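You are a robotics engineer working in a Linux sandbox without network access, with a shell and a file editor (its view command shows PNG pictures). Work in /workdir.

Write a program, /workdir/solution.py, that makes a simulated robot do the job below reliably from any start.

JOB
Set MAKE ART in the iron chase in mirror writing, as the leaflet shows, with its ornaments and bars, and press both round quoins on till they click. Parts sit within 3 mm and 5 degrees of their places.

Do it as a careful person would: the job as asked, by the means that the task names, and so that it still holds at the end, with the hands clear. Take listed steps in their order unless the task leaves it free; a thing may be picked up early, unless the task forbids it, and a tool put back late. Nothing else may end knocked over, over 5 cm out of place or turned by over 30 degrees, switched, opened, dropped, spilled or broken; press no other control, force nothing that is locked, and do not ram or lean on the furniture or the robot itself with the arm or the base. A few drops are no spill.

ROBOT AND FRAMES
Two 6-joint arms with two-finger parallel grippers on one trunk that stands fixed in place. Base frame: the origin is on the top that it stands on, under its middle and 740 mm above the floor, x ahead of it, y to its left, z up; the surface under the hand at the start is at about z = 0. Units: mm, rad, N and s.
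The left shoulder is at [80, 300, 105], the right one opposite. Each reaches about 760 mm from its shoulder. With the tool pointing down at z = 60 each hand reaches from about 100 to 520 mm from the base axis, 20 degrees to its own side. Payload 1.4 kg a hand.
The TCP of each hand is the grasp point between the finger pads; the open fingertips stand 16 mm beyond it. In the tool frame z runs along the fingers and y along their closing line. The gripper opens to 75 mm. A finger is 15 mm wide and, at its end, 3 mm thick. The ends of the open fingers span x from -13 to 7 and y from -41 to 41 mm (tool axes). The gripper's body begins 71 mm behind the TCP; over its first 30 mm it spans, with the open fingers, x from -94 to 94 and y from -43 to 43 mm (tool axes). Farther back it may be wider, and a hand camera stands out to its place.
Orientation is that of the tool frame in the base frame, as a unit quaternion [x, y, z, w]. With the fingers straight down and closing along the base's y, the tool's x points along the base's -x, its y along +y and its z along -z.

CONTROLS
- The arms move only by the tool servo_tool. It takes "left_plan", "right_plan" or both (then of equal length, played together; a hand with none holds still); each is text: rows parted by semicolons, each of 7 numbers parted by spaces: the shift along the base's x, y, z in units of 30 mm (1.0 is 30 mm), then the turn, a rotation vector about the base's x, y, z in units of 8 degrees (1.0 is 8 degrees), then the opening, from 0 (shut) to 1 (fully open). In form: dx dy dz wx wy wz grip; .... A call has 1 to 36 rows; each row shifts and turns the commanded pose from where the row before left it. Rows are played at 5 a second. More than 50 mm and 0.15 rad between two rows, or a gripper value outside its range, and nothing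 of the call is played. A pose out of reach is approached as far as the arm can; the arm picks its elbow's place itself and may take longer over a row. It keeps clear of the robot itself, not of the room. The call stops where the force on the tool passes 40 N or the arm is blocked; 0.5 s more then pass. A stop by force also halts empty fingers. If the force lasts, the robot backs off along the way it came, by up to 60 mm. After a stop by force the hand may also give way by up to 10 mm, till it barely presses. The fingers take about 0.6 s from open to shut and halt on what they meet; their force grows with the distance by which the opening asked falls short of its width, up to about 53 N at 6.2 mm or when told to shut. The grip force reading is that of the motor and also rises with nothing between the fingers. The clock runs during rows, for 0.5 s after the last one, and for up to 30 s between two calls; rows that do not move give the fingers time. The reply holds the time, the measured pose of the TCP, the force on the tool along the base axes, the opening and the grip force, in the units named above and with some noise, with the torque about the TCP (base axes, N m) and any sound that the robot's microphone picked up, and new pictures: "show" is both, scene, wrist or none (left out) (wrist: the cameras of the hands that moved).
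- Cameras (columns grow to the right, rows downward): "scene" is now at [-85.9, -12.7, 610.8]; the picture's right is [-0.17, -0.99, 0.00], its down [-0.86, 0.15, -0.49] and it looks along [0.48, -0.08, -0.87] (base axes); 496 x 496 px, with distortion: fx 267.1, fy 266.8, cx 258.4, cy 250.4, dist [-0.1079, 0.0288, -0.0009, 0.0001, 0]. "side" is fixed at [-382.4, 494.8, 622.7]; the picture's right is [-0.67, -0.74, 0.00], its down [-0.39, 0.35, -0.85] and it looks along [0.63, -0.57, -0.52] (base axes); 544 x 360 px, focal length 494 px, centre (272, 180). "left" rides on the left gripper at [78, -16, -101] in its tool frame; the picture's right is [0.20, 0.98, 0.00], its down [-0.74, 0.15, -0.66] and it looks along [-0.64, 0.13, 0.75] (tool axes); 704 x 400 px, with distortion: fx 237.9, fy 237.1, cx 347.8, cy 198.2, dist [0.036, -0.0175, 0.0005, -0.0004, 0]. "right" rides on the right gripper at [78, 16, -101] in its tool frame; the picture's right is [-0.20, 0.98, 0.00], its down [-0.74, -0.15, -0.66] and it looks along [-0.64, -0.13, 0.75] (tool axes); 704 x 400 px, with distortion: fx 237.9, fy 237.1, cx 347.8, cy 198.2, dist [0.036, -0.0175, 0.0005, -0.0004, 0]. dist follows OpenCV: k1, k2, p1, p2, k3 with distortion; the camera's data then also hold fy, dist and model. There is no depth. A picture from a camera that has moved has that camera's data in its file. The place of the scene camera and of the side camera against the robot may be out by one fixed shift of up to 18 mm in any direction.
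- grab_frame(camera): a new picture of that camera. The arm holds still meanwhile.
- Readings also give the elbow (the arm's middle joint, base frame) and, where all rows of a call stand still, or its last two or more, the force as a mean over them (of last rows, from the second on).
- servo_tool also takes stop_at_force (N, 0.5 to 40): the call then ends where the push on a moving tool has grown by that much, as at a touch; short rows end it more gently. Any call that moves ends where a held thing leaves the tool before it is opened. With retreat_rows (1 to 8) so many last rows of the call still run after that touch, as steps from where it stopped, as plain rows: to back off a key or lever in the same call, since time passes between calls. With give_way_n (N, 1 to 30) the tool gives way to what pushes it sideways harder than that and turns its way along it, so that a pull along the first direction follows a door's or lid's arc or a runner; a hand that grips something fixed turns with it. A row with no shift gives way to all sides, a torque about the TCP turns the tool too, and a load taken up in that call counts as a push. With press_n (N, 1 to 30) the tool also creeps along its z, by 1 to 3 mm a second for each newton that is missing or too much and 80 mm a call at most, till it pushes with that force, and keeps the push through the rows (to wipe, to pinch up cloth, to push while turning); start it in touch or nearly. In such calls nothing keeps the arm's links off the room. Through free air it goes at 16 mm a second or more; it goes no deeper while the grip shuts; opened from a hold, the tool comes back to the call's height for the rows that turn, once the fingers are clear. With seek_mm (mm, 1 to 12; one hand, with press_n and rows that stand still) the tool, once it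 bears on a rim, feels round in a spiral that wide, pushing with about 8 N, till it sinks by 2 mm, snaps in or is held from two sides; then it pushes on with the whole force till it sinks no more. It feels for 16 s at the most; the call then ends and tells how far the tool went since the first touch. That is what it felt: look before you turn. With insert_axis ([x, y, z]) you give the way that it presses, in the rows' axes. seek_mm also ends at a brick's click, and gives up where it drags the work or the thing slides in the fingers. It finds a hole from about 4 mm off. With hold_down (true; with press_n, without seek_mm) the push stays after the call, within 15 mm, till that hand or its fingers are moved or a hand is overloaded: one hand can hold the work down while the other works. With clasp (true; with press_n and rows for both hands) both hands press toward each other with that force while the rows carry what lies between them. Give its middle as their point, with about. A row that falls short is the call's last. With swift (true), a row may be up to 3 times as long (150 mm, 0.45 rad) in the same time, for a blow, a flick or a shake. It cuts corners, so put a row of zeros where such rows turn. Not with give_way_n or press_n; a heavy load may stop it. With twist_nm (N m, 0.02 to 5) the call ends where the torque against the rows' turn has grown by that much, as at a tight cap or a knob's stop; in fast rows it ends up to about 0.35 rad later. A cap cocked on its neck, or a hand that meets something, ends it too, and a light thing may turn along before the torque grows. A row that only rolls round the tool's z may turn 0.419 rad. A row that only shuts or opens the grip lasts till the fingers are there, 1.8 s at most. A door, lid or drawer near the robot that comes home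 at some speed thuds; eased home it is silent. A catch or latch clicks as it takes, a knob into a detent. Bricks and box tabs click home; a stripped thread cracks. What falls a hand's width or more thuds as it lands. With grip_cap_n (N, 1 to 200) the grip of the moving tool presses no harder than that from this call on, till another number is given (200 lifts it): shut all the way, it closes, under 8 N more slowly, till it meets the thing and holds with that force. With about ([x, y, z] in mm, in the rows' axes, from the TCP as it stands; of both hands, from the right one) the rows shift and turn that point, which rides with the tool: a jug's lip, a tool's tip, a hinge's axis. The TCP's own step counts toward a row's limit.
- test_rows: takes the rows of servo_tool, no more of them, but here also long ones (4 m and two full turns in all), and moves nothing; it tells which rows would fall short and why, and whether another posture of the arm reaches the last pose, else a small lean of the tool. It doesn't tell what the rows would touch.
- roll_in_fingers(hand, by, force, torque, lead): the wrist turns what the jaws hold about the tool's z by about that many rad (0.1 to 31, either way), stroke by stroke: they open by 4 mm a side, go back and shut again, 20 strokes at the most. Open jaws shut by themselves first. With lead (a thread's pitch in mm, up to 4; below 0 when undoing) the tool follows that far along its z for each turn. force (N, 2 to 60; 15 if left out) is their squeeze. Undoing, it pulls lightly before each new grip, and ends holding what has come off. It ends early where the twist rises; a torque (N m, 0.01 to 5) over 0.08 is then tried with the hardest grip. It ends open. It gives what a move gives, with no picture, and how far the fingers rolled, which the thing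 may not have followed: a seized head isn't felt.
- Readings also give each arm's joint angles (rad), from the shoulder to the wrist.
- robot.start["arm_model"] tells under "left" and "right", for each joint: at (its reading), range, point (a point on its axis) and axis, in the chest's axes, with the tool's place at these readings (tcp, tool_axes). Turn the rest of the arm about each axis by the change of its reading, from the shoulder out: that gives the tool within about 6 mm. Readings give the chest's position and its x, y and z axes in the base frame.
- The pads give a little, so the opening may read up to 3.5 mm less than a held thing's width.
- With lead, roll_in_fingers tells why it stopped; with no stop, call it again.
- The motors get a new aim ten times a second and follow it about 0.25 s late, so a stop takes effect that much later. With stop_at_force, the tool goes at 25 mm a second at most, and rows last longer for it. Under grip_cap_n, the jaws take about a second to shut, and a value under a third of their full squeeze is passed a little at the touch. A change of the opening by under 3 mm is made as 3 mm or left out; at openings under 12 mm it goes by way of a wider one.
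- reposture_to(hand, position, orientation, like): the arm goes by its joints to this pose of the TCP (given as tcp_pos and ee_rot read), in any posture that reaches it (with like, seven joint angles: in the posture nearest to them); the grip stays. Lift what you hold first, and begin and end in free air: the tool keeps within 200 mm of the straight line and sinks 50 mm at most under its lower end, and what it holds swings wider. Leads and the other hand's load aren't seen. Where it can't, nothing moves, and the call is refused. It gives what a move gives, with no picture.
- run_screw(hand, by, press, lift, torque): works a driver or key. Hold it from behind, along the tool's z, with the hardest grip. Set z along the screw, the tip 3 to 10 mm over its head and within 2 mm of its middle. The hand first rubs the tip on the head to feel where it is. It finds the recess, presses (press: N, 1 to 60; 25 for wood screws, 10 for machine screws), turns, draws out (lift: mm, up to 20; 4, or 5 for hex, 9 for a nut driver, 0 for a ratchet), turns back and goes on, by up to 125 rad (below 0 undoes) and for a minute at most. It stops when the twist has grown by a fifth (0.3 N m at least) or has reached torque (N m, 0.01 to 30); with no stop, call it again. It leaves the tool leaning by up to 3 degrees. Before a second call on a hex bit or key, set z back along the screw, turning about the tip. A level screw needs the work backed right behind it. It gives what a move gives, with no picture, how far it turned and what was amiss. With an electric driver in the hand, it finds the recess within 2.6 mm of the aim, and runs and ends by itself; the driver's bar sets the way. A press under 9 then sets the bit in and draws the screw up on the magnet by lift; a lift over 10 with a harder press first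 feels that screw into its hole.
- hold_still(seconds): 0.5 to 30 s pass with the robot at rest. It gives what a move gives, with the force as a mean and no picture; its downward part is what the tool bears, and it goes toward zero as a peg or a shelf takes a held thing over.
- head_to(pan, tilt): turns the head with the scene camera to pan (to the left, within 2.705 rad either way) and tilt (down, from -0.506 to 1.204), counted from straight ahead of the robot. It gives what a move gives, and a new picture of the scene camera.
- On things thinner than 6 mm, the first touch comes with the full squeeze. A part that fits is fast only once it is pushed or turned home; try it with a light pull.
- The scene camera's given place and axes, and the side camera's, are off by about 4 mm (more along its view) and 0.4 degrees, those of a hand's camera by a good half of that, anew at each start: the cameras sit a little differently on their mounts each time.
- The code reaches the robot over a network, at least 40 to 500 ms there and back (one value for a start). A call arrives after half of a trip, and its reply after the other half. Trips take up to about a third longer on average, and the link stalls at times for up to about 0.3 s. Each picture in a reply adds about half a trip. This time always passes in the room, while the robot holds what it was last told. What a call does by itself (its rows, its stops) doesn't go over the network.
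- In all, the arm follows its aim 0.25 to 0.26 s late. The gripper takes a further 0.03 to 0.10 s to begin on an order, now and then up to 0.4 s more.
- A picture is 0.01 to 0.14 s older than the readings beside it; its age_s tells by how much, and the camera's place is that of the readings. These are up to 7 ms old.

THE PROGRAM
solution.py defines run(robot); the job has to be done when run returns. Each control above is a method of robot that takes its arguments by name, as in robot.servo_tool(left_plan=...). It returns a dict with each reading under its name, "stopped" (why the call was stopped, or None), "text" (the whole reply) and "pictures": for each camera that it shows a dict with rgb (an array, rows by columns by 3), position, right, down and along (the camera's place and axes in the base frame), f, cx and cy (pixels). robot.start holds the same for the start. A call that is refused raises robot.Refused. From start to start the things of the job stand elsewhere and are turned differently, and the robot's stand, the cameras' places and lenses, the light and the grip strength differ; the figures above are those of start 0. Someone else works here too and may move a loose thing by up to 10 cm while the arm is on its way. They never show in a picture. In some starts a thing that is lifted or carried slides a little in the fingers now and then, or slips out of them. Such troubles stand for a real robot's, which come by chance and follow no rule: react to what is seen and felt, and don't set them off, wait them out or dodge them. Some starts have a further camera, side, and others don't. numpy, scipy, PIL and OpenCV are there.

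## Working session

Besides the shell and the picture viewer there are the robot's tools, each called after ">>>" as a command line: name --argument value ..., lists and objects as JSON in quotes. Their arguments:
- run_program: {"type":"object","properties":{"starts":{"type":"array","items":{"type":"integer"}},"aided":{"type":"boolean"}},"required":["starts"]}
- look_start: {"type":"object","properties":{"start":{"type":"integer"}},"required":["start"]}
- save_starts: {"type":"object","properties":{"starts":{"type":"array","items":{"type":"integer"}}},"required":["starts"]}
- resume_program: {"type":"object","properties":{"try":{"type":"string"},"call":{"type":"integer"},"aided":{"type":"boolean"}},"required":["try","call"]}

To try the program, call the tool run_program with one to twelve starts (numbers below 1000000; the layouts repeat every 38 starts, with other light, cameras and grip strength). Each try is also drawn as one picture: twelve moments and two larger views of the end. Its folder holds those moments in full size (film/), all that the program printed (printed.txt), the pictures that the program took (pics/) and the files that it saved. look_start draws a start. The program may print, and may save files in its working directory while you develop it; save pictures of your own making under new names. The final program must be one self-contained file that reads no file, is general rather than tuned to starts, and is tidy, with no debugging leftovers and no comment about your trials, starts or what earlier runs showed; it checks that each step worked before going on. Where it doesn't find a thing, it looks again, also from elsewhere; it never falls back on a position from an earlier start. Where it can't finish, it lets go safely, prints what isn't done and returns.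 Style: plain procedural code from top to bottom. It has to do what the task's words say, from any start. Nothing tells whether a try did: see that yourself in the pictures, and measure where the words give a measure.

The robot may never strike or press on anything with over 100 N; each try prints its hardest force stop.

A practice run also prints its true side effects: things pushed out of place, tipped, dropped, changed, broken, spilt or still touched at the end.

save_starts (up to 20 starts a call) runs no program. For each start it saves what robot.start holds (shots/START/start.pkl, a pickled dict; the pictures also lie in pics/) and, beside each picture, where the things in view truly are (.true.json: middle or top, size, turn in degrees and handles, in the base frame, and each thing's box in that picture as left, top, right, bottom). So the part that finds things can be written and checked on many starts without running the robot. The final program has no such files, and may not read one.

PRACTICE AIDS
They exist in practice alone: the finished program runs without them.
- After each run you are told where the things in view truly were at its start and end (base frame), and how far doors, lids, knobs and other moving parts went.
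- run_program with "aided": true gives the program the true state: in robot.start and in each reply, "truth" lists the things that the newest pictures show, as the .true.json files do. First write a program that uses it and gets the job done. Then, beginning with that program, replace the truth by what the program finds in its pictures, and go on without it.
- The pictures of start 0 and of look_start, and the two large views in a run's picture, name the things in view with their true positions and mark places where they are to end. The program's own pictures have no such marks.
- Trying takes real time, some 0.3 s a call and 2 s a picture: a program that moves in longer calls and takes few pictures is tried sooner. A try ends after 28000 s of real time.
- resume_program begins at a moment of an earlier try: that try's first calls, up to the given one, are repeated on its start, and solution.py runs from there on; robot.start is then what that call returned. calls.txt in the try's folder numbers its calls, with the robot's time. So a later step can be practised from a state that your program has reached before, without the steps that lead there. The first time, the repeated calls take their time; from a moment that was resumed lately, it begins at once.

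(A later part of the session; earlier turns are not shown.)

>>> run_program --starts '[3013,3014,3015,3016,3017,3018,3019,3020,3021,3022,3023,3024]' --aided true

```text
start 3013: the program ran to its end; ended at 1879 s after 1080 calls; force stops 0; side effects: none; picture: runs/052_start3013/film.png
truly, at the start (base frame, mm): iron chase middle [320.0, 36.0, 8.0], turned -135.0 degrees; letter m block middle [348.0, 232.0, 12.0], turned 28.0 degrees; letter a block middle [485.0, 282.0, 12.0], turned 43.0 degrees; letter k block middle [519.0, 227.0, 12.0], turned -11.0 degrees; letter e block middle [553.0, 164.0, 12.0], turned 64.0 degrees; diamond ornament block middle [401.0, 183.0, 12.0], turned 2.0 degrees; letter a block middle [501.0, 377.0, 12.0], turned 65.0 degrees; letter r block middle [258.0, 203.0, 12.0], turned -121.0 degrees; letter t block middle [669.0, 292.0, 12.0], turned 103.0 degrees; tree ornament block middle [615.0, 122.0, 12.0], turned 56.0 degrees; long spacing bar middle [57.0, -75.0, 7.0], turned -112.0 degrees; long spacing bar middle [141.0, -150.0, 7.0], turned -110.0 degrees; side bar middle [221.0, -318.0, 7.0], turned -28.0 degrees; round quoin middle [223.0, -241.0, 10.0], turned 120.0 degrees; round quoin middle [351.0, -104.0, 10.0], turned 33.0 degrees; leaflet middle [525.0, -140.0, 133.0], turned -129.0 degrees
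truly, at the end (base frame, mm): iron chase middle [320.0, 36.0, 8.0], turned -135.0 degrees; letter m block middle [307.0, -47.0, 17.0], turned -135.0 degrees; letter a block middle [333.0, -21.0, 17.0], turned -135.0 degrees; letter k block middle [357.0, 3.0, 17.0], turned -135.0 degrees; letter e block middle [378.0, 25.0, 17.0], turned -135.0 degrees; diamond ornament block middle [260.0, -15.0, 17.0], turned 45.0 degrees; letter a block middle [279.0, 4.0, 17.0], turned -135.0 degrees; letter r block middle [302.0, 28.0, 17.0], turned -135.0 degrees; letter t block middle [324.0, 50.0, 17.0], turned -135.0 degrees; tree ornament block middle [341.0, 67.0, 17.0], turned -135.0 degrees; long spacing bar middle [282.0, 47.0, 12.0], turned -135.0 degrees; long spacing bar middle [321.0, 7.0, 12.0], turned -135.0 degrees; side bar middle [369.0, 65.0, 12.0], turned -46.0 degrees; round quoin middle [266.0, 62.0, 15.0], turned 74.0 degrees; round quoin middle [384.0, 80.0, 15.0], turned -33.0 degrees; leaflet middle [525.0, -140.0, 133.0], turned -129.0 degrees
Trying again: the A was let go
Trying again: lost sight of the A
Trying again: the long bar was let go
Trying again: the long bar was laid aside and has to be read anew
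Trying again: the A was turned over and has to be read anew
Trying again: the tree was let go
Trying again: the tree was laid aside and has to be read anew
Trying again: the quoin was let go
Trying again: the quoin was laid aside and has to be read anew
Trying again: the quoin was turned over and has to be read anew
The form is set and both quoins have clicked.

start 3014: the program ran to its end; ended at 1195 s after 753 calls; force stops 0; side effects: none; picture: runs/052_start3014/film.png
truly, at the start (base frame, mm): iron chase middle [338.0, -131.0, 8.0], turned -94.0 degrees; letter m block middle [369.0, 94.0, 12.0], turned -148.0 degrees; letter a block middle [566.0, 111.0, 12.0], turned 179.0 degrees; letter k block middle [559.0, -5.0, 12.0], turned 36.0 degrees; letter e block middle [195.0, 285.0, 12.0], turned -32.0 degrees; diamond ornament block middle [301.0, 49.0, 12.0], turned 15.0 degrees; letter a block middle [323.0, 172.0, 12.0], turned 179.0 degrees; letter r block middle [250.0, 189.0, 12.0], turned -61.0 degrees; letter t block middle [107.0, 25.0, 12.0], turned 93.0 degrees; tree ornament block middle [480.0, -102.0, 12.0], turned 91.0 degrees; long spacing bar middle [315.0, -345.0, 7.0], turned -161.0 degrees; long spacing bar middle [277.0, -273.0, 7.0], turned 180.0 degrees; side bar middle [137.0, -122.0, 7.0], turned 88.0 degrees; round quoin middle [196.0, -419.0, 10.0], turned -126.0 degrees; round quoin middle [419.0, -394.0, 10.0], turned -122.0 degrees; leaflet middle [644.0, -271.0, 133.0], turned -96.0 degrees
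truly, at the end (base frame, mm): iron chase middle [338.0, -131.0, 8.0], turned -94.0 degrees; letter m block middle [351.0, -201.0, 17.0], turned -93.0 degrees; letter a block middle [283.0, -311.0, 12.0], turned -1.0 degrees; letter k block middle [387.0, -131.0, 17.0], turned -93.0 degrees; letter e block middle [389.0, -101.0, 17.0], turned -93.0 degrees; diamond ornament block middle [290.0, -207.0, 17.0], turned 87.0 degrees; letter a block middle [348.0, -163.0, 17.0], turned -94.0 degrees; letter r block middle [250.0, 189.0, 12.0], turned -61.0 degrees; letter t block middle [107.0, 25.0, 12.0], turned 93.0 degrees; tree ornament block middle [480.0, -102.0, 12.0], turned 91.0 degrees; long spacing bar middle [432.0, -285.0, 7.0], turned -150.0 degrees; long spacing bar middle [317.0, -150.0, 12.0], turned -88.0 degrees; side bar middle [137.0, -122.0, 7.0], turned 88.0 degrees; round quoin middle [196.0, -419.0, 10.0], turned -126.0 degrees; round quoin middle [419.0, -394.0, 10.0], turned -122.0 degrees; leaflet middle [644.0, -271.0, 133.0], turned -96.0 degrees
Trying again: lost sight of the A
Trying again: the long bar was let go
Trying again: the long bar was laid aside and has to be read anew
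Trying again: the A was let go
Trying again: the A was laid aside and has to be read anew
Trying again: the A was turned over and has to be read anew
Trying again: the A was turned over and has to be read anew
Trying again: the A was turned over and has to be read anew
Trying again: found no way to take the A
Trying again: found no way to take the A
Trying again: found no way to take the A
Trying again: found no way to take the A
Trying again: found no way to take the A
Trying again: found no way to take the A
Trying again: found no way to take the A
Trying again: found no way to take the A
Trying again: found no way to take the A
Trying again: found no way to take the A
Trying again: found no way to take the A
Trying again: found no way to take the A
Trying again: found no way to take the A
Trying again: found no way to take the A
Trying again: found no way to take the A
Trying again: found no way to take the A
Trying again: found no way to take the A
Stopped: too many setbacks
Not done: the A of place 7
Not done: the R of place 8
Not done: the T of place 9
Not done: the tree of place 10
Not done: the long bar of place 11
Not done: the side bar of place 12
Not done: the quoin of place 13
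Not done: the quoin of place 14

start 3015: the program ran to its end; ended at 1991 s after 1465 calls; force stops 0; side effects: none; picture: runs/052_start3015/film.png
truly, at the start (base frame, mm): iron chase middle [184.0, -72.0, 8.0], turned -164.0 degrees; letter m block middle [368.0, 339.0, 12.0], turned -153.0 degrees; letter a block middle [219.0, 295.0, 12.0], turned 109.0 degrees; letter k block middle [509.0, 307.0, 12.0], turned -115.0 degrees; letter e block middle [277.0, 228.0, 12.0], turned 66.0 degrees; diamond ornament block middle [308.0, 126.0, 12.0], turned -141.0 degrees; letter a block middle [220.0, 381.0, 12.0], turned -94.0 degrees; letter r block middle [448.0, 101.0, 12.0], turned -15.0 degrees; letter t block middle [177.0, 123.0, 12.0], turned -12.0 degrees; tree ornament block middle [286.0, 320.0, 12.0], turned 25.0 degrees; long spacing bar middle [403.0, -178.0, 7.0], turned -10.0 degrees; long spacing bar middle [460.0, 10.0, 7.0], turned 155.0 degrees; side bar middle [412.0, -342.0, 7.0], turned 167.0 degrees; round quoin middle [285.0, -261.0, 10.0], turned 111.0 degrees; round quoin middle [461.0, -63.0, 10.0], turned 32.0 degrees; ink tin middle [699.0, 320.0, 28.0], turned 0.0 degrees
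truly, at the end (base frame, mm): iron chase middle [184.0, -72.0, 8.0], turned -164.0 degrees; letter m block middle [132.0, -138.0, 17.0], turned -164.0 degrees; letter a block middle [132.0, -79.0, 17.0], turned -164.0 degrees; letter k block middle [200.0, -118.0, 17.0], turned -164.0 degrees; letter e block middle [229.0, -110.0, 17.0], turned -164.0 degrees; diamond ornament block middle [107.0, -87.0, 17.0], turned -164.0 degrees; letter a block middle [167.0, -128.0, 17.0], turned -164.0 degrees; letter r block middle [164.0, -70.0, 17.0], turned -164.0 degrees; letter t block middle [195.0, -61.0, 17.0], turned -164.0 degrees; tree ornament block middle [219.0, -54.0, 17.0], turned -164.0 degrees; long spacing bar middle [170.0, -98.0, 12.0], turned 16.0 degrees; long spacing bar middle [155.0, -44.0, 12.0], turned -164.0 degrees; side bar middle [241.0, -71.0, 12.0], turned -74.0 degrees; round quoin middle [149.0, -23.0, 15.0], turned -159.0 degrees; round quoin middle [261.0, -64.0, 15.0], turned -27.0 degrees
Trying again: the A was let go
Trying again: the A was laid aside and has to be read anew
Trying again: lost sight of the long bar
Trying again: the tree was let go
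Trying again: the tree was laid aside and has to be read anew
Trying again: the long bar was let go
Trying again: the long bar was laid aside and has to be read anew
Trying again: the quoin was let go
Trying again: the quoin was laid aside and has to be read anew
Trying again: lost sight of the quoin
Trying again: the quoin was turned over and has to be read anew
Trying again: the quoin was turned over and has to be read anew
The form is set and both quoins have clicked.

start 3016: the program ran to its end; ended at 2306 s after 1653 calls; force stops 0; side effects: none; picture: runs/052_start3016/film.png
truly, at the start (base frame, mm): iron chase middle [313.0, -203.0, 8.0], turned 10.0 degrees; letter m block middle [469.0, -174.0, 12.0], turned 12.0 degrees; letter a block middle [338.0, -35.0, 12.0], turned 55.0 degrees; letter k block middle [403.0, -22.0, 12.0], turned 93.0 degrees; letter e block middle [142.0, -145.0, 12.0], turned -169.0 degrees; diamond ornament block middle [159.0, -276.0, 12.0], turned -98.0 degrees; letter a block middle [163.0, 203.0, 12.0], turned 110.0 degrees; letter r block middle [509.0, 65.0, 12.0], turned 29.0 degrees; letter t block middle [483.0, 174.0, 12.0], turned 147.0 degrees; tree ornament block middle [112.0, -40.0, 12.0], turned 5.0 degrees; long spacing bar middle [238.0, -395.0, 7.0], turned -118.0 degrees; long spacing bar middle [328.0, -439.0, 7.0], turned -92.0 degrees; side bar middle [410.0, -430.0, 7.0], turned 177.0 degrees; round quoin middle [436.0, -598.0, 10.0], turned 94.0 degrees; round quoin middle [489.0, -339.0, 10.0], turned -134.0 degrees; leaflet middle [654.0, -170.0, 133.0], turned -93.0 degrees
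truly, at the end (base frame, mm): iron chase middle [313.0, -203.0, 8.0], turned 10.0 degrees; letter m block middle [372.0, -142.0, 17.0], turned 10.0 degrees; letter a block middle [336.0, -149.0, 17.0], turned 10.0 degrees; letter k block middle [303.0, -155.0, 17.0], turned 10.0 degrees; letter e block middle [273.0, -160.0, 17.0], turned 10.0 degrees; diamond ornament block middle [392.0, -196.0, 17.0], turned -170.0 degrees; letter a block middle [366.0, -200.0, 17.0], turned 10.0 degrees; letter r block middle [333.0, -206.0, 17.0], turned 10.0 degrees; letter t block middle [303.0, -212.0, 17.0], turned 10.0 degrees; tree ornament block middle [278.0, -216.0, 17.0], turned 10.0 degrees; long spacing bar middle [330.0, -178.0, 12.0], turned -170.0 degrees; long spacing bar middle [340.0, -233.0, 12.0], turned 10.0 degrees; side bar middle [257.0, -198.0, 12.0], turned -80.0 degrees; round quoin middle [236.0, -202.0, 15.0], turned 144.0 degrees; round quoin middle [343.0, -255.0, 15.0], turned -40.0 degrees
Trying again: the A was let go
Trying again: the A was laid aside and has to be read anew
Trying again: the A lies the other way round
Trying again: the A was turned over and has to be read anew
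Trying again: the R was let go
Trying again: the R was laid aside and has to be read anew
Trying again: the side bar was let go
Trying again: the side bar was laid aside and has to be read anew
Trying again: the quoin was let go
Trying again: the quoin was laid aside and has to be read anew
Trying again: the quoin does not go onto its pin
Trying again: the quoin was laid aside and has to be read anew
The form is set and both quoins have clicked.

start 3017: the program ran to its end; ended at 1888 s after 887 calls; force stops 0; side effects: none; picture: runs/052_start3017/film.png
truly, at the start (base frame, mm): iron chase middle [423.0, -299.0, 8.0], turned -86.0 degrees; letter m block middle [272.0, -284.0, 12.0], turned -144.0 degrees; letter a block middle [288.0, 10.0, 12.0], turned 151.0 degrees; letter k block middle [114.0, -115.0, 12.0], turned -171.0 degrees; letter e block middle [431.0, -121.0, 12.0], turned -7.0 degrees; diamond ornament block middle [41.0, -157.0, 12.0], turned -38.0 degrees; letter a block middle [202.0, 20.0, 12.0], turned -76.0 degrees; letter r block middle [245.0, -155.0, 12.0], turned -165.0 degrees; letter t block middle [473.0, -53.0, 12.0], turned 147.0 degrees; tree ornament block middle [557.0, -91.0, 12.0], turned -126.0 degrees; long spacing bar middle [224.0, -576.0, 7.0], turned -107.0 degrees; long spacing bar middle [438.0, -578.0, 7.0], turned 107.0 degrees; side bar middle [315.0, -463.0, 7.0], turned -175.0 degrees; round quoin middle [358.0, -572.0, 10.0], turned 141.0 degrees; round quoin middle [183.0, -446.0, 10.0], turned 134.0 degrees; ink tin middle [699.0, 220.0, 28.0], turned 0.0 degrees
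truly, at the end (base frame, mm): iron chase middle [423.0, -299.0, 8.0], turned -86.0 degrees; letter m block middle [477.0, -364.0, 17.0], turned -86.0 degrees; letter a block middle [474.0, -327.0, 17.0], turned -86.0 degrees; letter k block middle [472.0, -293.0, 17.0], turned -86.0 degrees; letter e block middle [469.0, -263.0, 17.0], turned -86.0 degrees; diamond ornament block middle [422.0, -378.0, 17.0], turned 94.0 degrees; letter a block middle [420.0, -352.0, 17.0], turned -86.0 degrees; letter r block middle [417.0, -319.0, 17.0], turned -86.0 degrees; letter t block middle [415.0, -287.0, 17.0], turned -86.0 degrees; tree ornament block middle [413.0, -263.0, 17.0], turned -86.0 degrees; long spacing bar middle [445.0, -318.0, 12.0], turned -86.0 degrees; long spacing bar middle [389.0, -322.0, 12.0], turned 94.0 degrees; side bar middle [433.0, -243.0, 12.0], turned -177.0 degrees; round quoin middle [368.0, -324.0, 15.0], turned -134.0 degrees; round quoin middle [431.0, -223.0, 15.0], turned -172.0 degrees; leaflet middle [654.0, -345.0, 133.0], turned -88.0 degrees
Trying again: the E was let go
Trying again: the E was laid aside and has to be read anew
Trying again: the T was let go
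Trying again: the T was turned over and has to be read anew
Trying again: the side bar was let go
Trying again: found no way to take the side bar
Trying again: found no way to take the side bar
Trying again: found no way to take the side bar
Trying again: found no way to take the side bar
Trying again: the quoin slipped out of the fingers
Trying again: the quoin was let go
Trying again: the quoin was laid aside and has to be read anew
The form is set and both quoins have clicked.

start 3018: the program ran to its end; ended at 2172 s after 1024 calls; force stops 0; side effects: none; picture: runs/052_start3018/film.png
truly, at the start (base frame, mm): iron chase middle [356.0, -5.0, 8.0], turned 5.0 degrees; letter m block middle [160.0, -47.0, 12.0], turned 50.0 degrees; letter a block middle [347.0, 273.0, 12.0], turned 98.0 degrees; letter k block middle [221.0, 124.0, 12.0], turned -171.0 degrees; letter e block middle [502.0, 155.0, 12.0], turned 87.0 degrees; diamond ornament block middle [441.0, 314.0, 12.0], turned 175.0 degrees; letter a block middle [471.0, 252.0, 12.0], turned -161.0 degrees; letter r block middle [151.0, -124.0, 12.0], turned 79.0 degrees; letter t block middle [406.0, 179.0, 12.0], turned 172.0 degrees; tree ornament block middle [184.0, 61.0, 12.0], turned 175.0 degrees; long spacing bar middle [237.0, -295.0, 7.0], turned -83.0 degrees; long spacing bar middle [461.0, -234.0, 7.0], turned -162.0 degrees; side bar middle [496.0, -398.0, 7.0], turned 121.0 degrees; round quoin middle [322.0, -172.0, 10.0], turned -77.0 degrees; round quoin middle [484.0, -145.0, 10.0], turned 7.0 degrees; ink tin middle [699.0, 320.0, 28.0], turned 0.0 degrees
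truly, at the end (base frame, mm): iron chase middle [356.0, -5.0, 8.0], turned 5.0 degrees; letter m block middle [420.0, 50.0, 17.0], turned 5.0 degrees; letter a block middle [383.0, 46.0, 17.0], turned 5.0 degrees; letter k block middle [349.0, 43.0, 17.0], turned 5.0 degrees; letter e block middle [319.0, 40.0, 17.0], turned 5.0 degrees; diamond ornament block middle [435.0, -5.0, 17.0], turned -175.0 degrees; letter a block middle [408.0, -8.0, 17.0], turned 5.0 degrees; letter r block middle [375.0, -11.0, 17.0], turned 5.0 degrees; letter t block middle [344.0, -13.0, 17.0], turned 5.0 degrees; tree ornament block middle [320.0, -16.0, 17.0], turned 5.0 degrees; long spacing bar middle [379.0, -38.0, 12.0], turned -175.0 degrees; long spacing bar middle [374.0, 17.0, 12.0], turned -175.0 degrees; side bar middle [406.0, -3.0, 35.0], turned -97.0 degrees; round quoin middle [322.0, -172.0, 10.0], turned -77.0 degrees; round quoin middle [484.0, -145.0, 10.0], turned 7.0 degrees
Trying again: the A was let go
Trying again: the A was laid aside and has to be read anew
Trying again: the R was let go
Trying again: the R was laid aside and has to be read anew
Trying again: the side bar was let go
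Trying again: lost sight of the side bar
Trying again: something lies beside the side bar
Trying again: something lies beside the side bar
Trying again: something lies beside the side bar
Trying again: found no way to take the side bar
Stopped: no side bar is to be seen
Not done: the side bar of place 12
Not done: the quoin of place 13
Not done: the quoin of place 14

start 3019: the program ran to its end; ended at 2102 s after 1076 calls; force stops 0; side effects: none; picture: runs/052_start3019/film.png
truly, at the start (base frame, mm): iron chase middle [365.0, -277.0, 8.0], turned 100.0 degrees; letter m block middle [123.0, -112.0, 12.0], turned -177.0 degrees; letter a block middle [474.0, -78.0, 12.0], turned -113.0 degrees; letter k block middle [335.0, -534.0, 12.0], turned 163.0 degrees; letter e block middle [305.0, -71.0, 12.0], turned 157.0 degrees; diamond ornament block middle [202.0, -308.0, 12.0], turned 16.0 degrees; letter a block middle [172.0, -43.0, 12.0], turned 0.0 degrees; letter r block middle [145.0, -417.0, 12.0], turned -169.0 degrees; letter t block middle [299.0, 57.0, 12.0], turned -133.0 degrees; tree ornament block middle [216.0, 47.0, 12.0], turned -86.0 degrees; long spacing bar middle [226.0, -473.0, 7.0], turned -57.0 degrees; long spacing bar middle [385.0, -711.0, 7.0], turned 5.0 degrees; side bar middle [432.0, -594.0, 7.0], turned -151.0 degrees; round quoin middle [345.0, -475.0, 10.0], turned 59.0 degrees; round quoin middle [505.0, -472.0, 10.0], turned -97.0 degrees; ink tin middle [699.0, 220.0, 28.0], turned 0.0 degrees
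truly, at the end (base frame, mm): iron chase middle [365.0, -277.0, 8.0], turned 100.0 degrees; letter m block middle [304.0, -218.0, 17.0], turned 100.0 degrees; letter a block middle [311.0, -255.0, 17.0], turned 100.0 degrees; letter k block middle [317.0, -288.0, 17.0], turned 100.0 degrees; letter e block middle [322.0, -318.0, 17.0], turned 100.0 degrees; diamond ornament block middle [358.0, -198.0, 17.0], turned 100.0 degrees; letter a block middle [363.0, -224.0, 17.0], turned 100.0 degrees; letter r block middle [369.0, -257.0, 17.0], turned 100.0 degrees; letter t block middle [374.0, -288.0, 17.0], turned 100.0 degrees; tree ornament block middle [378.0, -312.0, 17.0], turned 100.0 degrees; long spacing bar middle [396.0, -250.0, 12.0], turned -80.0 degrees; long spacing bar middle [341.0, -260.0, 12.0], turned 100.0 degrees; side bar middle [360.0, -333.0, 12.0], turned -170.0 degrees; round quoin middle [364.0, -354.0, 15.0], turned 173.0 degrees; round quoin middle [417.0, -247.0, 15.0], turned -77.0 degrees; leaflet middle [651.0, -355.0, 133.0], turned -90.0 degrees
Trying again: the A was let go
Trying again: the long bar was let go
Trying again: the long bar was laid aside and has to be read anew
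Trying again: lost sight of the A
Trying again: the A slipped out of the fingers
Trying again: the A was turned over and has to be read anew
Trying again: the A was turned over and has to be read anew
Trying again: the R was let go
Trying again: the R was laid aside and has to be read anew
Trying again: the quoin was let go
Trying again: the quoin slipped out of the fingers
Trying again: the quoin was laid aside and has to be read anew
The form is set and both quoins have clicked.

start 3020: the program ran to its end; ended at 1646 s after 896 calls; force stops 0; side effects: none; picture: runs/052_start3020/film.png
truly, at the start (base frame, mm): iron chase middle [349.0, -40.0, 8.0], turned -90.0 degrees; letter m block middle [249.0, 193.0, 12.0], turned -111.0 degrees; letter a block middle [301.0, 291.0, 12.0], turned -100.0 degrees; letter k block middle [99.0, 7.0, 12.0], turned -178.0 degrees; letter e block middle [200.0, -29.0, 12.0], turned -53.0 degrees; diamond ornament block middle [447.0, 315.0, 12.0], turned 152.0 degrees; letter a block middle [234.0, 336.0, 12.0], turned 106.0 degrees; letter r block middle [371.0, 245.0, 12.0], turned 44.0 degrees; letter t block middle [498.0, 200.0, 12.0], turned -178.0 degrees; tree ornament block middle [393.0, 128.0, 12.0], turned -25.0 degrees; long spacing bar middle [221.0, -194.0, 7.0], turned -82.0 degrees; long spacing bar middle [313.0, -255.0, 7.0], turned 67.0 degrees; side bar middle [422.0, -310.0, 7.0], turned -42.0 degrees; round quoin middle [481.0, 25.0, 10.0], turned -76.0 degrees; round quoin middle [442.0, -392.0, 10.0], turned -94.0 degrees; ink tin middle [699.0, 320.0, 28.0], turned 0.0 degrees
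truly, at the end (base frame, mm): iron chase middle [349.0, -40.0, 8.0], turned -90.0 degrees; letter m block middle [398.0, -109.0, 17.0], turned -90.0 degrees; letter a block middle [398.0, -72.0, 17.0], turned -90.0 degrees; letter k block middle [398.0, -38.0, 17.0], turned -90.0 degrees; letter e block middle [398.0, -8.0, 17.0], turned -90.0 degrees; diamond ornament block middle [342.0, -119.0, 17.0], turned 90.0 degrees; letter a block middle [342.0, -92.0, 17.0], turned -90.0 degrees; letter r block middle [342.0, -59.0, 17.0], turned -90.0 degrees; letter t block middle [342.0, -28.0, 17.0], turned -90.0 degrees; tree ornament block middle [342.0, -4.0, 17.0], turned -90.0 degrees; long spacing bar middle [370.0, -61.0, 12.0], turned -90.0 degrees; long spacing bar middle [313.0, -61.0, 12.0], turned 90.0 degrees; side bar middle [364.0, 14.0, 12.0], turned 0.0 degrees; round quoin middle [292.0, -60.0, 15.0], turned -179.0 degrees; round quoin middle [363.0, 35.0, 15.0], turned -63.0 degrees
Trying again: the E was let go
Trying again: the E was laid aside and has to be read anew
Trying again: the long bar was let go
Trying again: the tree was let go
Trying again: the tree was laid aside and has to be read anew
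Trying again: the tree lies the other way round
Trying again: the tree was turned over and has to be read anew
Trying again: the quoin was let go
Trying again: the quoin was laid aside and has to be read anew
Trying again: lost sight of the quoin
Trying again: the quoin was turned over and has to be read anew
The form is set and both quoins have clicked.

start 3021: the program ran to its end; ended at 2442 s after 1118 calls; force stops 0; side effects: none; picture: runs/052_start3021/film.png
truly, at the start (base frame, mm): iron chase middle [352.0, -188.0, 8.0], turned -54.0 degrees; letter m block middle [193.0, -27.0, 12.0], turned 3.0 degrees; letter a block middle [76.0, -108.0, 12.0], turned 81.0 degrees; letter k block middle [275.0, 77.0, 12.0], turned -82.0 degrees; letter e block middle [492.0, -15.0, 12.0], turned 27.0 degrees; diamond ornament block middle [117.0, -58.0, 12.0], turned -140.0 degrees; letter a block middle [146.0, 156.0, 12.0], turned 99.0 degrees; letter r block middle [309.0, -2.0, 12.0], turned -50.0 degrees; letter t block middle [411.0, 15.0, 12.0], turned 32.0 degrees; tree ornament block middle [445.0, 179.0, 12.0], turned 149.0 degrees; long spacing bar middle [450.0, -446.0, 7.0], turned -6.0 degrees; long spacing bar middle [615.0, -409.0, 7.0], turned 152.0 degrees; side bar middle [532.0, -170.0, 7.0], turned 142.0 degrees; round quoin middle [640.0, -262.0, 10.0], turned 63.0 degrees; round quoin middle [563.0, -304.0, 10.0], turned -70.0 degrees; ink tin middle [409.0, 367.0, 28.0], turned 45.0 degrees
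truly, at the end (base frame, mm): iron chase middle [352.0, -188.0, 8.0], turned -54.0 degrees; letter m block middle [432.0, -215.0, 17.0], turned -54.0 degrees; letter a block middle [411.0, -185.0, 17.0], turned -54.0 degrees; letter k block middle [391.0, -158.0, 17.0], turned -54.0 degrees; letter e block middle [373.0, -133.0, 17.0], turned -54.0 degrees; diamond ornament block middle [393.0, -256.0, 17.0], turned 126.0 degrees; letter a block middle [377.0, -234.0, 17.0], turned -54.0 degrees; letter r block middle [358.0, -208.0, 17.0], turned -54.0 degrees; letter t block middle [340.0, -182.0, 17.0], turned -54.0 degrees; tree ornament block middle [325.0, -162.0, 17.0], turned -54.0 degrees; long spacing bar middle [381.0, -192.0, 12.0], turned -54.0 degrees; long spacing bar middle [336.0, -225.0, 12.0], turned 126.0 degrees; side bar middle [332.0, -135.0, 12.0], turned -146.0 degrees; round quoin middle [318.0, -237.0, 15.0], turned 124.0 degrees; round quoin middle [320.0, -118.0, 15.0], turned -74.0 degrees; ink tin middle [268.0, 508.0, 28.0], turned 45.0 degrees
Trying again: the A was let go
Trying again: the A was laid aside and has to be read anew
Trying again: the T was let go
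Trying again: the T was laid aside and has to be read anew
Trying again: the T was turned over and has to be read anew
Trying again: the long bar was let go
Trying again: the quoin was let go
Trying again: the quoin was laid aside and has to be read anew
The form is set and both quoins have clicked.

start 3022: the simulator could not run this start; take another

start 3023: the program ran to its end; ended at 2079 s after 1778 calls; force stops 0; side effects: none; picture: runs/052_start3023/film.png
truly, at the start (base frame, mm): iron chase middle [274.0, 246.0, 8.0], turned -91.0 degrees; letter m block middle [245.0, 413.0, 12.0], turned -114.0 degrees; letter a block middle [427.0, 467.0, 12.0], turned -44.0 degrees; letter k block middle [255.0, 486.0, 12.0], turned 36.0 degrees; letter e block middle [146.0, 373.0, 12.0], turned 65.0 degrees; diamond ornament block middle [394.0, 602.0, 12.0], turned 126.0 degrees; letter a block middle [330.0, 572.0, 12.0], turned 130.0 degrees; letter r block middle [359.0, 451.0, 12.0], turned 141.0 degrees; letter t block middle [205.0, 561.0, 12.0], turned -177.0 degrees; tree ornament block middle [32.0, 466.0, 12.0], turned -116.0 degrees; long spacing bar middle [196.0, 30.0, 7.0], turned -78.0 degrees; long spacing bar middle [417.0, 103.0, 7.0], turned 121.0 degrees; side bar middle [313.0, -36.0, 7.0], turned -176.0 degrees; round quoin middle [420.0, 294.0, 10.0], turned -130.0 degrees; round quoin middle [366.0, -100.0, 10.0], turned -146.0 degrees
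truly, at the end (base frame, mm): iron chase middle [274.0, 246.0, 8.0], turned -91.0 degrees; letter m block middle [321.0, 176.0, 17.0], turned -91.0 degrees; letter a block middle [322.0, 213.0, 17.0], turned -91.0 degrees; letter k block middle [323.0, 247.0, 17.0], turned -91.0 degrees; letter e block middle [324.0, 277.0, 17.0], turned -91.0 degrees; diamond ornament block middle [265.0, 167.0, 17.0], turned 89.0 degrees; letter a block middle [266.0, 194.0, 17.0], turned -91.0 degrees; letter r block middle [266.0, 227.0, 17.0], turned -91.0 degrees; letter t block middle [267.0, 258.0, 17.0], turned -91.0 degrees; tree ornament block middle [268.0, 283.0, 17.0], turned -91.0 degrees; long spacing bar middle [238.0, 226.0, 12.0], turned -91.0 degrees; long spacing bar middle [294.0, 225.0, 12.0], turned -91.0 degrees; side bar middle [290.0, 300.0, 12.0], turned 178.0 degrees; round quoin middle [290.0, 321.0, 15.0], turned -118.0 degrees; round quoin middle [217.0, 227.0, 15.0], turned -148.0 degrees; leaflet middle [589.0, 253.0, 133.0], turned -88.0 degrees
Trying again: the A was let go
Trying again: the A was laid aside and has to be read anew
Trying again: lost sight of the long bar
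Trying again: the long bar was let go
Trying again: the tree was let go
Trying again: the tree lies the other way round
Trying again: found no way to take the tree
Trying again: the tree lies the other way round
Trying again: the tree was turned over and has to be read anew
Trying again: the quoin was let go
Trying again: the quoin was laid aside and has to be read anew
Trying again: the quoin was turned over and has to be read anew
The form is set and both quoins have clicked.

start 3024: the program ran to its end; ended at 1967 s after 1062 calls; force stops 0; side effects: none; picture: runs/052_start3024/film.png
truly, at the start (base frame, mm): iron chase middle [310.0, -39.0, 8.0], turned -100.0 degrees; letter m block middle [382.0, 131.0, 12.0], turned 169.0 degrees; letter a block middle [141.0, 129.0, 12.0], turned 44.0 degrees; letter k block middle [448.0, -11.0, 12.0], turned -5.0 degrees; letter e block middle [124.0, 14.0, 12.0], turned 116.0 degrees; diamond ornament block middle [349.0, 250.0, 12.0], turned -101.0 degrees; letter a block middle [600.0, 177.0, 12.0], turned 147.0 degrees; letter r block middle [306.0, 397.0, 12.0], turned -128.0 degrees; letter t block middle [453.0, 71.0, 12.0], turned -97.0 degrees; tree ornament block middle [471.0, 368.0, 12.0], turned -160.0 degrees; long spacing bar middle [204.0, -186.0, 7.0], turned 1.0 degrees; long spacing bar middle [375.0, -227.0, 7.0], turned -180.0 degrees; side bar middle [332.0, -371.0, 7.0], turned 154.0 degrees; round quoin middle [490.0, -72.0, 10.0], turned -19.0 degrees; round quoin middle [501.0, -165.0, 10.0], turned 3.0 degrees; ink tin middle [699.0, 320.0, 28.0], turned 0.0 degrees
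truly, at the end (base frame, mm): iron chase middle [310.0, -39.0, 8.0], turned -100.0 degrees; letter m block middle [346.0, -115.0, 17.0], turned -100.0 degrees; letter a block middle [353.0, -79.0, 17.0], turned -100.0 degrees; letter k block middle [358.0, -46.0, 17.0], turned -100.0 degrees; letter e block middle [364.0, -15.0, 17.0], turned -100.0 degrees; diamond ornament block middle [289.0, -115.0, 17.0], turned 80.0 degrees; letter a block middle [294.0, -89.0, 17.0], turned -100.0 degrees; letter r block middle [299.0, -57.0, 17.0], turned -100.0 degrees; letter t block middle [305.0, -26.0, 17.0], turned -100.0 degrees; tree ornament block middle [309.0, -2.0, 17.0], turned -100.0 degrees; long spacing bar middle [271.0, -53.0, 12.0], turned 80.0 degrees; long spacing bar middle [327.0, -63.0, 12.0], turned -100.0 degrees; side bar middle [334.0, 12.0, 12.0], turned 170.0 degrees; round quoin middle [337.0, 33.0, 15.0], turned 3.0 degrees; round quoin middle [251.0, -49.0, 15.0], turned -126.0 degrees
Trying again: the E was let go
Trying again: the E was laid aside and has to be read anew
Trying again: the E lies the other way round
Trying again: the E was turned over and has to be read anew
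Trying again: the R was let go
Trying again: the R was laid aside and has to be read anew
Trying again: the side bar was let go
Trying again: the quoin was let go
Trying again: the quoin was turned over and has to be read anew
Trying again: lost sight of the quoin
Trying again: the fingers did not close on the quoin
Trying again: the quoin was turned over and has to be read anew
The form is set and both quoins have clicked.
```

```bash
cd /workdir && for s in 3013 3014 3015 3016 3017 3018 3019 3020 3021 3023 3024; do echo "== $s"; ls runs/052_start$s | grep -v state | tr '\n' ' ' | cut -c1-200; echo; grep -h -E "DROP|TRUE|FALLEN|ROUGH|JUDGE" runs/052_start$s/trace.txt | cut -c1-190 | head -40; done | head -220
```

```text
== 3013
calls.txt data.pkl fallen_0134.pkl fallen_0315.pkl fallen_0632.pkl fallen_0918.pkl film film.png npics.txt pics printed.txt solution.py trace.txt truths.pkl views.pkl 

[122 223s] DROP A 1 [94.62  1.08 -0.  ]
[134 240s] TRUE [([232.0, -59.0, 17.0], 36.0, 90, [0.0, 34.0])]
[306 553s] DROP long bar 4 [-73.21 -65.28   0.  ]
[315 571s] TRUE [([329.0, 129.0, 19.0], -117.0, 6, [5.0, 32.0])]
[315 571s] FALLEN long bar [324.22 128.55  22.12] 3535 0.48440933 2.85
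[315 571s] ROUGH [324.95 129.86  32.12] -119.15
[624 1142s] DROP tree 9 [56.79 16.43 -0.  ]
[632 1162s] TRUE [([292.0, -16.0, 40.0], -162.0, 0, [28.0, 52.0])]
[632 1162s] FALLEN tree [279.01 -11.11  34.45] 651 0.4438262 2.1
[633 1162s] ROUGH [280.33 -10.4   46.45] -151.97
[910 1619s] DROP quoin 13 [ 31.49 -34.99   0.  ]
[918 1635s] TRUE [([254.0, 53.0, 18.0], -131.0, 90, [3.0, 33.0]), ([384.0, 80.0, 15.0], -33.0, 0, [5.0, 24.0])]
[918 1635s] FALLEN quoin [245.1   50.33  21.64] 313 0.3247487 2.45
[918 1635s] ROUGH [246.04  49.17  33.64] 129.03
[1080 1879s] JUDGE worst 1.51 []
== 3014
calls.txt data.pkl fallen_0352.pkl fallen_0519.pkl film film.png npics.txt pics printed.txt solution.py trace.txt truths.pkl views.pkl 

[344 555s] DROP long bar 4 [83.98 59.26  0.  ]
[352 576s] TRUE [([388.0, -218.0, 35.0], -63.0, 0, [28.0, 42.0])]
[352 576s] FALLEN long bar [ 383.29 -211.05   36.01] 2726 0.48554868 2.1
[352 576s] ROUGH [ 384.01 -212.37   46.01] 118.55
[511 852s] DROP A 6 [25.82 60.81 -0.  ]
[519 871s] TRUE [([394.0, -161.0, 40.0], -116.0, 0, [28.0, 52.0]), ([385.0, -165.0, 17.0], -94.0, 0, [5.0, 28.0])]
[519 871s] FALLEN A [ 379.91 -161.12   38.82] 1154 0.3968873 2.06
[519 871s] ROUGH [ 379.45 -159.69   46.82] -72.12
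[753 1195s] JUDGE worst 347.18 ['M [  0.42 -30.95] yaw 1 tilt 0 z [5.0, 28.0]', 'A [ -0.28 -36.59] yaw 0 tilt 0 z [5.0, 28.0]', 'long bar [ -0.08 -40.42] yaw 6 tilt 0 z [5.0, 19.0]', 'diamon
== 3015
calls.txt data.pkl fallen_0199.pkl fallen_0832.pkl fallen_0963.pkl fallen_1173.pkl film film.png npics.txt pics printed.txt solution.py trace.txt truths.pkl views.pkl 

[185 248s] DROP A 1 [-20.5 -71.5  -0. ]
[199 266s] TRUE [([183.0, -2.0, 24.0], -172.0, 21, [5.0, 44.0])]
[199 266s] FALLEN A [193.54  -0.82  23.01] 1511 0.4031487 2.27
[200 266s] ROUGH [194.87  -0.12  31.01] -152.17
[818 1073s] DROP tree 9 [66.96 -5.91  0.  ]
[832 1090s] TRUE [([117.0, -82.0, 40.0], -167.0, 0, [28.0, 52.0])]
[832 1090s] FALLEN tree [127.64 -75.04  33.35] 91 0.1696493 4.23
[833 1090s] ROUGH [129.14 -74.9   47.35] -174.87
[949 1265s] DROP long bar 10 [ 16.2  -74.28  -0.  ]
[963 1288s] TRUE [([170.0, -98.0, 12.0], 16.0, 0, [5.0, 19.0]), ([145.0, -3.0, 20.0], -163.0, 0, [13.0, 27.0])]
[963 1288s] FALLEN long bar [156.72  -8.92  27.25] 2786 0.4778785 2.0
[964 1288s] ROUGH [158.18  -8.56  33.25] -166.37
[1159 1575s] DROP quoin 12 [ 47.17 -43.05  -0.  ]
[1173 1591s] TRUE [([126.0, -23.0, 20.0], 162.0, 147, [2.0, 38.0])]
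[1173 1591s] FALLEN quoin [135.75 -28.28  21.3 ] 481 0.40495443 2.03
[1174 1591s] ROUGH [137.5  -31.24  32.68] 120.63
[1465 1991s] JUDGE worst 1.2 []
== 3016
calls.txt data.pkl fallen_0526.pkl fallen_0691.pkl fallen_1043.pkl fallen_1157.pkl film film.png npics.txt pics printed.txt solution.py trace.txt truths.pkl views.pkl 

[518 752s] DROP A 6 [ 81.66 -37.49  -0.  ]
[526 771s] TRUE [([336.0, -149.0, 17.0], 10.0, 0, [5.0, 28.0]), ([391.0, -241.0, 32.0], 25.0, 77, [5.0, 58.0])]
[526 771s] FALLEN A [ 379.06 -246.93   31.8 ] 1794 0.43461388 2.06
[526 771s] ROUGH [ 378.05 -248.04   35.8 ] 47.62
[677 1033s] DROP R 7 [-98.01 -18.63   0.  ]
[691 1051s] TRUE [([219.0, -243.0, 25.0], -14.0, 0, [13.0, 36.0])]
[691 1051s] FALLEN R [ 201.34 -254.26   17.71] 661 0.25355464 2.24
[692 1051s] ROUGH [ 201.87 -254.22   29.83] 4.19
[1035 1568s] DROP side bar 11 [50.1  70.57  0.  ]
[1043 1588s] TRUE [([343.0, -90.0, 23.0], -98.0, 17, [0.0, 46.0])]
[1043 1588s] FALLEN side bar [334.49 -97.59  24.75] 2713 0.48300344 2.08
[1043 1588s] ROUGH [334.27 -99.07  28.75] 81.59
[1149 1738s] DROP quoin 12 [63.68  2.41 -0.  ]
[1157 1756s] TRUE [([374.0, -189.0, 37.0], 122.0, 10, [26.0, 49.0])]
[1157 1756s] FALLEN quoin [ 365.45 -194.83   40.52] 382 0.42483085 4.21
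[1157 1756s] ROUGH [ 364.4  -195.9    46.52] 45.31
[1653 2306s] JUDGE worst 1.54 []
== 3017
calls.txt data.pkl fallen_0205.pkl fallen_0460.pkl fallen_0638.pkl fallen_0795.pkl fallen_0817.pkl film film.png npics.txt pics printed.txt solution.py trace.txt truths.pkl views.pkl 

[197 381s] DROP E 3 [-96.08  12.46  -0.  ]
[205 401s] TRUE [([428.0, -205.0, 25.0], -89.0, 0, [13.0, 36.0])]
[205 401s] FALLEN E [ 427.5  -199.29   21.74] 616 0.189538 2.01
[205 401s] ROUGH [ 426.83 -197.95   31.74] -63.56
[452 925s] DROP T 8 [-14.59  81.     0.  ]
[460 943s] TRUE [([530.0, -277.0, 21.0], -77.0, 90, [0.0, 42.0])]
[630 1318s] DROP side bar 11 [-43.05   5.47  -0.  ]
[638 1337s] TRUE [([435.0, -239.0, 16.0], -179.0, 4, [5.0, 27.0])]
[638 1337s] FALLEN side bar [ 436.73 -238.41   17.43] 1703 0.47618365 2.51
[795 1672s] TRUE [([353.0, -567.0, 10.0], 145.0, 0, [0.0, 19.0])]
[809 1710s] DROP quoin 13 [54.78 47.   -0.  ]
[817 1731s] TRUE [([471.0, -348.0, 38.0], -54.0, 0, [28.0, 47.0])]
[817 1731s] FALLEN quoin [ 471.76 -348.58   40.02] 426 0.41934222 4.32
[817 1731s] ROUGH [ 472.13 -347.12   46.02] -103.96
[887 1887s] JUDGE worst 1.27 []
== 3018
calls.txt data.pkl fallen_0356.pkl fallen_0439.pkl fallen_0664.pkl film film.png npics.txt pics printed.txt solution.py trace.txt truths.pkl views.pkl 

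[348 725s] DROP A 6 [72.75 64.06 -0.  ]
[356 744s] TRUE [([383.0, 46.0, 17.0], 5.0, 0, [5.0, 28.0]), ([423.0, 63.0, 40.0], -1.0, 0, [28.0, 52.0])]
[356 744s] FALLEN A [409.82  76.57  38.39] 1104 0.3453164 2.21
[356 744s] ROUGH [410.71  77.78  46.39] -126.14
[431 912s] DROP R 7 [-3.58 44.92 -0.  ]
[439 930s] TRUE [([344.0, 47.0, 40.0], -18.0, 0, [28.0, 52.0])]
[439 930s] FALLEN R [328.1   49.51  37.99] 817 0.2967674 3.81
[439 930s] ROUGH [329.31  50.41  45.99] -143.54
[656 1419s] DROP side bar 11 [ 59.17 -13.92  -0.  ]
[664 1441s] TRUE [([423.0, -9.0, 35.0], -57.0, 0, [28.0, 42.0])]
[664 1441s] FALLEN side bar [420.08  -3.46  35.06] 3220 0.48498374 2.04
[1024 2171s] JUDGE worst 179.65 ['side bar [104.48 -17.17] yaw -12 tilt 0 z [28.0, 42.0]', 'quoin [  27.07 -177.6 ] yaw 0 tilt 0 z [0.0, 19.0]', 'quoin [ -68.93 -106.6 ] yaw 0 tilt 0 z [0.0,
== 3019
calls.txt data.pkl fallen_0188.pkl fallen_0320.pkl fallen_0463.pkl fallen_0585.pkl fallen_0914.pkl fallen_0928.pkl film film.png npics.txt pics printed.txt solution.py trace.txt truths.pkl views.pkl 

[174 301s] DROP A 1 [93.9  47.14 -0.  ]
[188 324s] TRUE [([339.0, -120.0, 12.0], -173.0, 180, [0.0, 23.0])]
[312 576s] DROP long bar 4 [96.76 18.63  0.  ]
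[320 597s] TRUE [([334.0, -185.0, 34.0], 73.0, 6, [23.0, 44.0])]
[320 597s] FALLEN long bar [ 341.97 -189.41   31.59] 4639 0.48556584 2.02
[320 597s] ROUGH [ 341.52 -190.84   45.59] 72.79
[463 884s] TRUE [([361.0, -116.0, 12.0], 170.0, 180, [0.0, 23.0])]
[577 1120s] DROP R 7 [-53.73  19.96  -0.  ]
[585 1138s] TRUE [([361.0, -337.0, 25.0], 118.0, 56, [5.0, 45.0])]
[585 1138s] FALLEN R [ 363.37 -334.35   25.9 ] 2117 0.4318056 2.02
[585 1138s] ROUGH [ 362.61 -333.06   37.9 ] -59.44
[906 1773s] DROP quoin 12 [10.91 19.1   0.  ]
[914 1791s] TRUE [([344.0, -270.0, 37.0], -57.0, 6, [26.0, 48.0])]
[914 1791s] FALLEN quoin [ 351.51 -269.26   38.81] 463 0.4215126 2.09
[914 1791s] ROUGH [ 348.13 -269.9    44.19] 10.65
[928 1827s] TRUE [([344.0, -267.0, 34.0], -61.0, 42, [16.0, 52.0])]
[928 1827s] FALLEN quoin [ 349.19 -266.97   35.58] 495 0.4330678 2.07
[928 1827s] ROUGH [ 348.57 -268.34   45.58] 65.67
[1076 2102s] JUDGE worst 1.05 []
== 3020
calls.txt data.pkl fallen_0229.pkl fallen_0304.pkl fallen_0535.pkl fallen_0776.pkl film film.png npics.txt pics printed.txt solution.py trace.txt truths.pkl views.pkl 

[221 352s] DROP E 3 [-90.57  68.05   0.  ]
[229 368s] TRUE [([417.0, 50.0, 25.0], -98.0, 0, [13.0, 36.0])]
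[229 368s] FALLEN E [413.04  63.78  17.37] 762 0.3326605 2.0
[229 368s] ROUGH [414.1   64.84  31.37] -134.95
[296 502s] DROP long bar 4 [82.3  77.03 -0.  ]
[304 523s] TRUE [([423.0, -122.0, 46.0], 100.0, 0, [38.0, 53.0])]
[527 924s] DROP tree 9 [-82.72  23.23  -0.  ]
[535 944s] TRUE [([393.0, 128.0, 12.0], -25.0, 0, [0.0, 23.0])]
[535 944s] FALLEN tree [378.75  63.38  24.94] 1452 0.46415472 2.01
[535 944s] ROUGH [377.91  62.13  30.94] 55.92
[768 1396s] DROP quoin 13 [-52.08 -22.39   0.  ]
[776 1416s] TRUE [([294.0, 34.0, 18.0], -139.0, 81, [1.0, 36.0]), ([363.0, 35.0, 15.0], -63.0, 0, [5.0, 24.0])]
[776 1416s] FALLEN quoin [294.53  41.32  17.5 ] 455 0.40171093 3.42
[776 1416s] ROUGH [293.66  42.55  31.5 ] -54.8
[896 1646s] JUDGE worst 1.51 ['long bar [ 0.5 -0.8] yaw 0 tilt 180 z [5.0, 19.0]']
== 3021
calls.txt data.pkl fallen_0460.pkl fallen_0592.pkl fallen_0802.pkl fallen_0940.pkl film film.png npics.txt pics printed.txt solution.py trace.txt truths.pkl views.pkl 

[452 951s] DROP A 6 [-42.09  42.77  -0.  ]
[460 971s] TRUE [([410.0, -185.0, 17.0], -54.0, 0, [5.0, 28.0]), ([363.0, -127.0, 40.0], -27.0, 0, [28.0, 52.0])]
[460 971s] FALLEN A [ 342.47 -140.74   37.29] 809 0.26117754 2.33
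[460 971s] ROUGH [ 341.88 -139.36   47.29] -66.86
[584 1273s] DROP T 8 [  1.01 -14.83   0.  ]
[592 1294s] TRUE [([318.0, -185.0, 20.0], 6.0, 90, [5.0, 35.0])]
[592 1294s] FALLEN T [ 307.13 -192.     24.11] 2571 0.4806723 2.14
[592 1294s] ROUGH [ 303.8  -191.13   31.49] -14.68
[794 1727s] DROP long bar 10 [ 84.18 -29.93  -0.  ]
[802 1748s] TRUE [([381.0, -192.0, 12.0], -54.0, 0, [5.0, 19.0]), ([367.0, -277.0, 19.0], 130.0, 90, [5.0, 33.0])]
[802 1748s] FALLEN long bar [ 344.91 -277.3    20.32] 3481 0.48406965 2.21
[932 2058s] DROP quoin 12 [-48.27 -49.22   0.  ]
[940 2078s] TRUE [([278.0, -178.0, 19.0], -82.0, 46, [1.0, 38.0])]
[940 2078s] FALLEN quoin [ 260.61 -180.07   19.29] 509 0.4015357 2.9
[940 2078s] ROUGH [ 261.1  -179.88   31.42] 21.17
[1118 2442s] JUDGE worst 1.24 ['long bar [0.03 0.51] yaw 0 tilt 90 z [5.0, 19.0]']
== 3023
calls.txt data.pkl fallen_0154.pkl fallen_0168.pkl fallen_0368.pkl fallen_0758.pkl fallen_1597.pkl film film.png npics.txt pics printed.txt solution.py trace.txt truths.pkl views.pkl 

[146 215s] DROP A 1 [41.72 80.98  0.  ]
[154 237s] TRUE [([361.0, 208.0, 24.0], -115.0, 32, [0.0, 48.0])]
[154 237s] FALLEN A [361.13 206.53  24.54] 1625 0.44153094 2.21
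[154 237s] ROUGH [359.74 205.97  32.54] 21.85
[168 271s] TRUE [([389.0, 217.0, 12.0], -133.0, 0, [0.0, 23.0])]
[168 271s] FALLEN A [389.27 210.86  12.65] 784 0.25886792 6.77
[168 271s] ROUGH [387.77 210.88  24.65] -0.43
[360 605s] DROP long bar 4 [84.41 19.41 -0.  ]
[368 622s] TRUE [([244.0, 53.0, 7.0], -80.0, 0, [0.0, 14.0]), ([292.0, 162.0, 20.0], 95.0, 89, [5.0, 34.0])]
[368 622s] FALLEN long bar [300.35 157.08  21.72] 3013 0.48421556 2.01
[702 1054s] DROP tree 9 [-24.53 -79.18  -0.  ]
[758 1085s] TRUE [([165.0, 268.0, 21.0], -101.0, 90, [0.0, 42.0])]
[1583 1831s] DROP quoin 13 [ -7.35 -36.27   0.  ]
[1597 1851s] TRUE [([290.0, 321.0, 15.0], -118.0, 0, [5.0, 24.0]), ([219.0, 258.0, 19.0], 40.0, 59, [0.0, 38.0])]
[1597 1851s] FALLEN quoin [227.11 258.29  17.98] 445 0.38609457 2.73
[1598 1851s] ROUGH [225.62 258.08  33.98] 8.02
[1778 2079s] JUDGE worst 0.91 ['long bar [ 0.15 -0.44] yaw 0 tilt 90 z [5.0, 19.0]']
== 3024
calls.txt data.pkl fallen_0216.pkl fallen_0581.pkl fallen_0808.pkl fallen_0873.pkl film film.png npics.txt pics printed.txt solution.py trace.txt truths.pkl views.pkl 

[208 393s] DROP E 3 [ 86.36 -24.97  -0.  ]
[216 412s] TRUE [([271.0, -95.0, 19.0], -36.0, 90, [5.0, 33.0])]
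[216 412s] FALLEN E [294.41 -95.64  27.44] 2081 0.40386248 2.14
[216 412s] ROUGH [293.3  -92.39  30.82] -71.15
[567 1010s] DROP R 7 [-28.92 -80.04   0.  ]
[581 1032s] TRUE [([234.0, 4.0, 25.0], -111.0, 0, [13.0, 36.0])]
[581 1032s] FALLEN R [247.54  11.39  19.03] 963 0.3345101 2.3
[582 1032s] ROUGH [246.05  11.6   29.03] -8.05
[800 1427s] DROP side bar 11 [91.28 32.67 -0.  ]
[808 1447s] TRUE [([333.0, -177.0, 7.0], 178.0, 90, [0.0, 14.0])]
[865 1571s] DROP quoin 12 [86.4  78.88 -0.  ]
[873 1592s] TRUE [([490.0, -72.0, 10.0], -19.0, 0, [0.0, 19.0]), ([372.0, -138.0, 49.0], 66.0, 1, [39.0, 59.0])]
[1062 1967s] JUDGE worst 1.25 ['side bar [ 0.11 -0.02] yaw 0 tilt 90 z [5.0, 19.0]']
```

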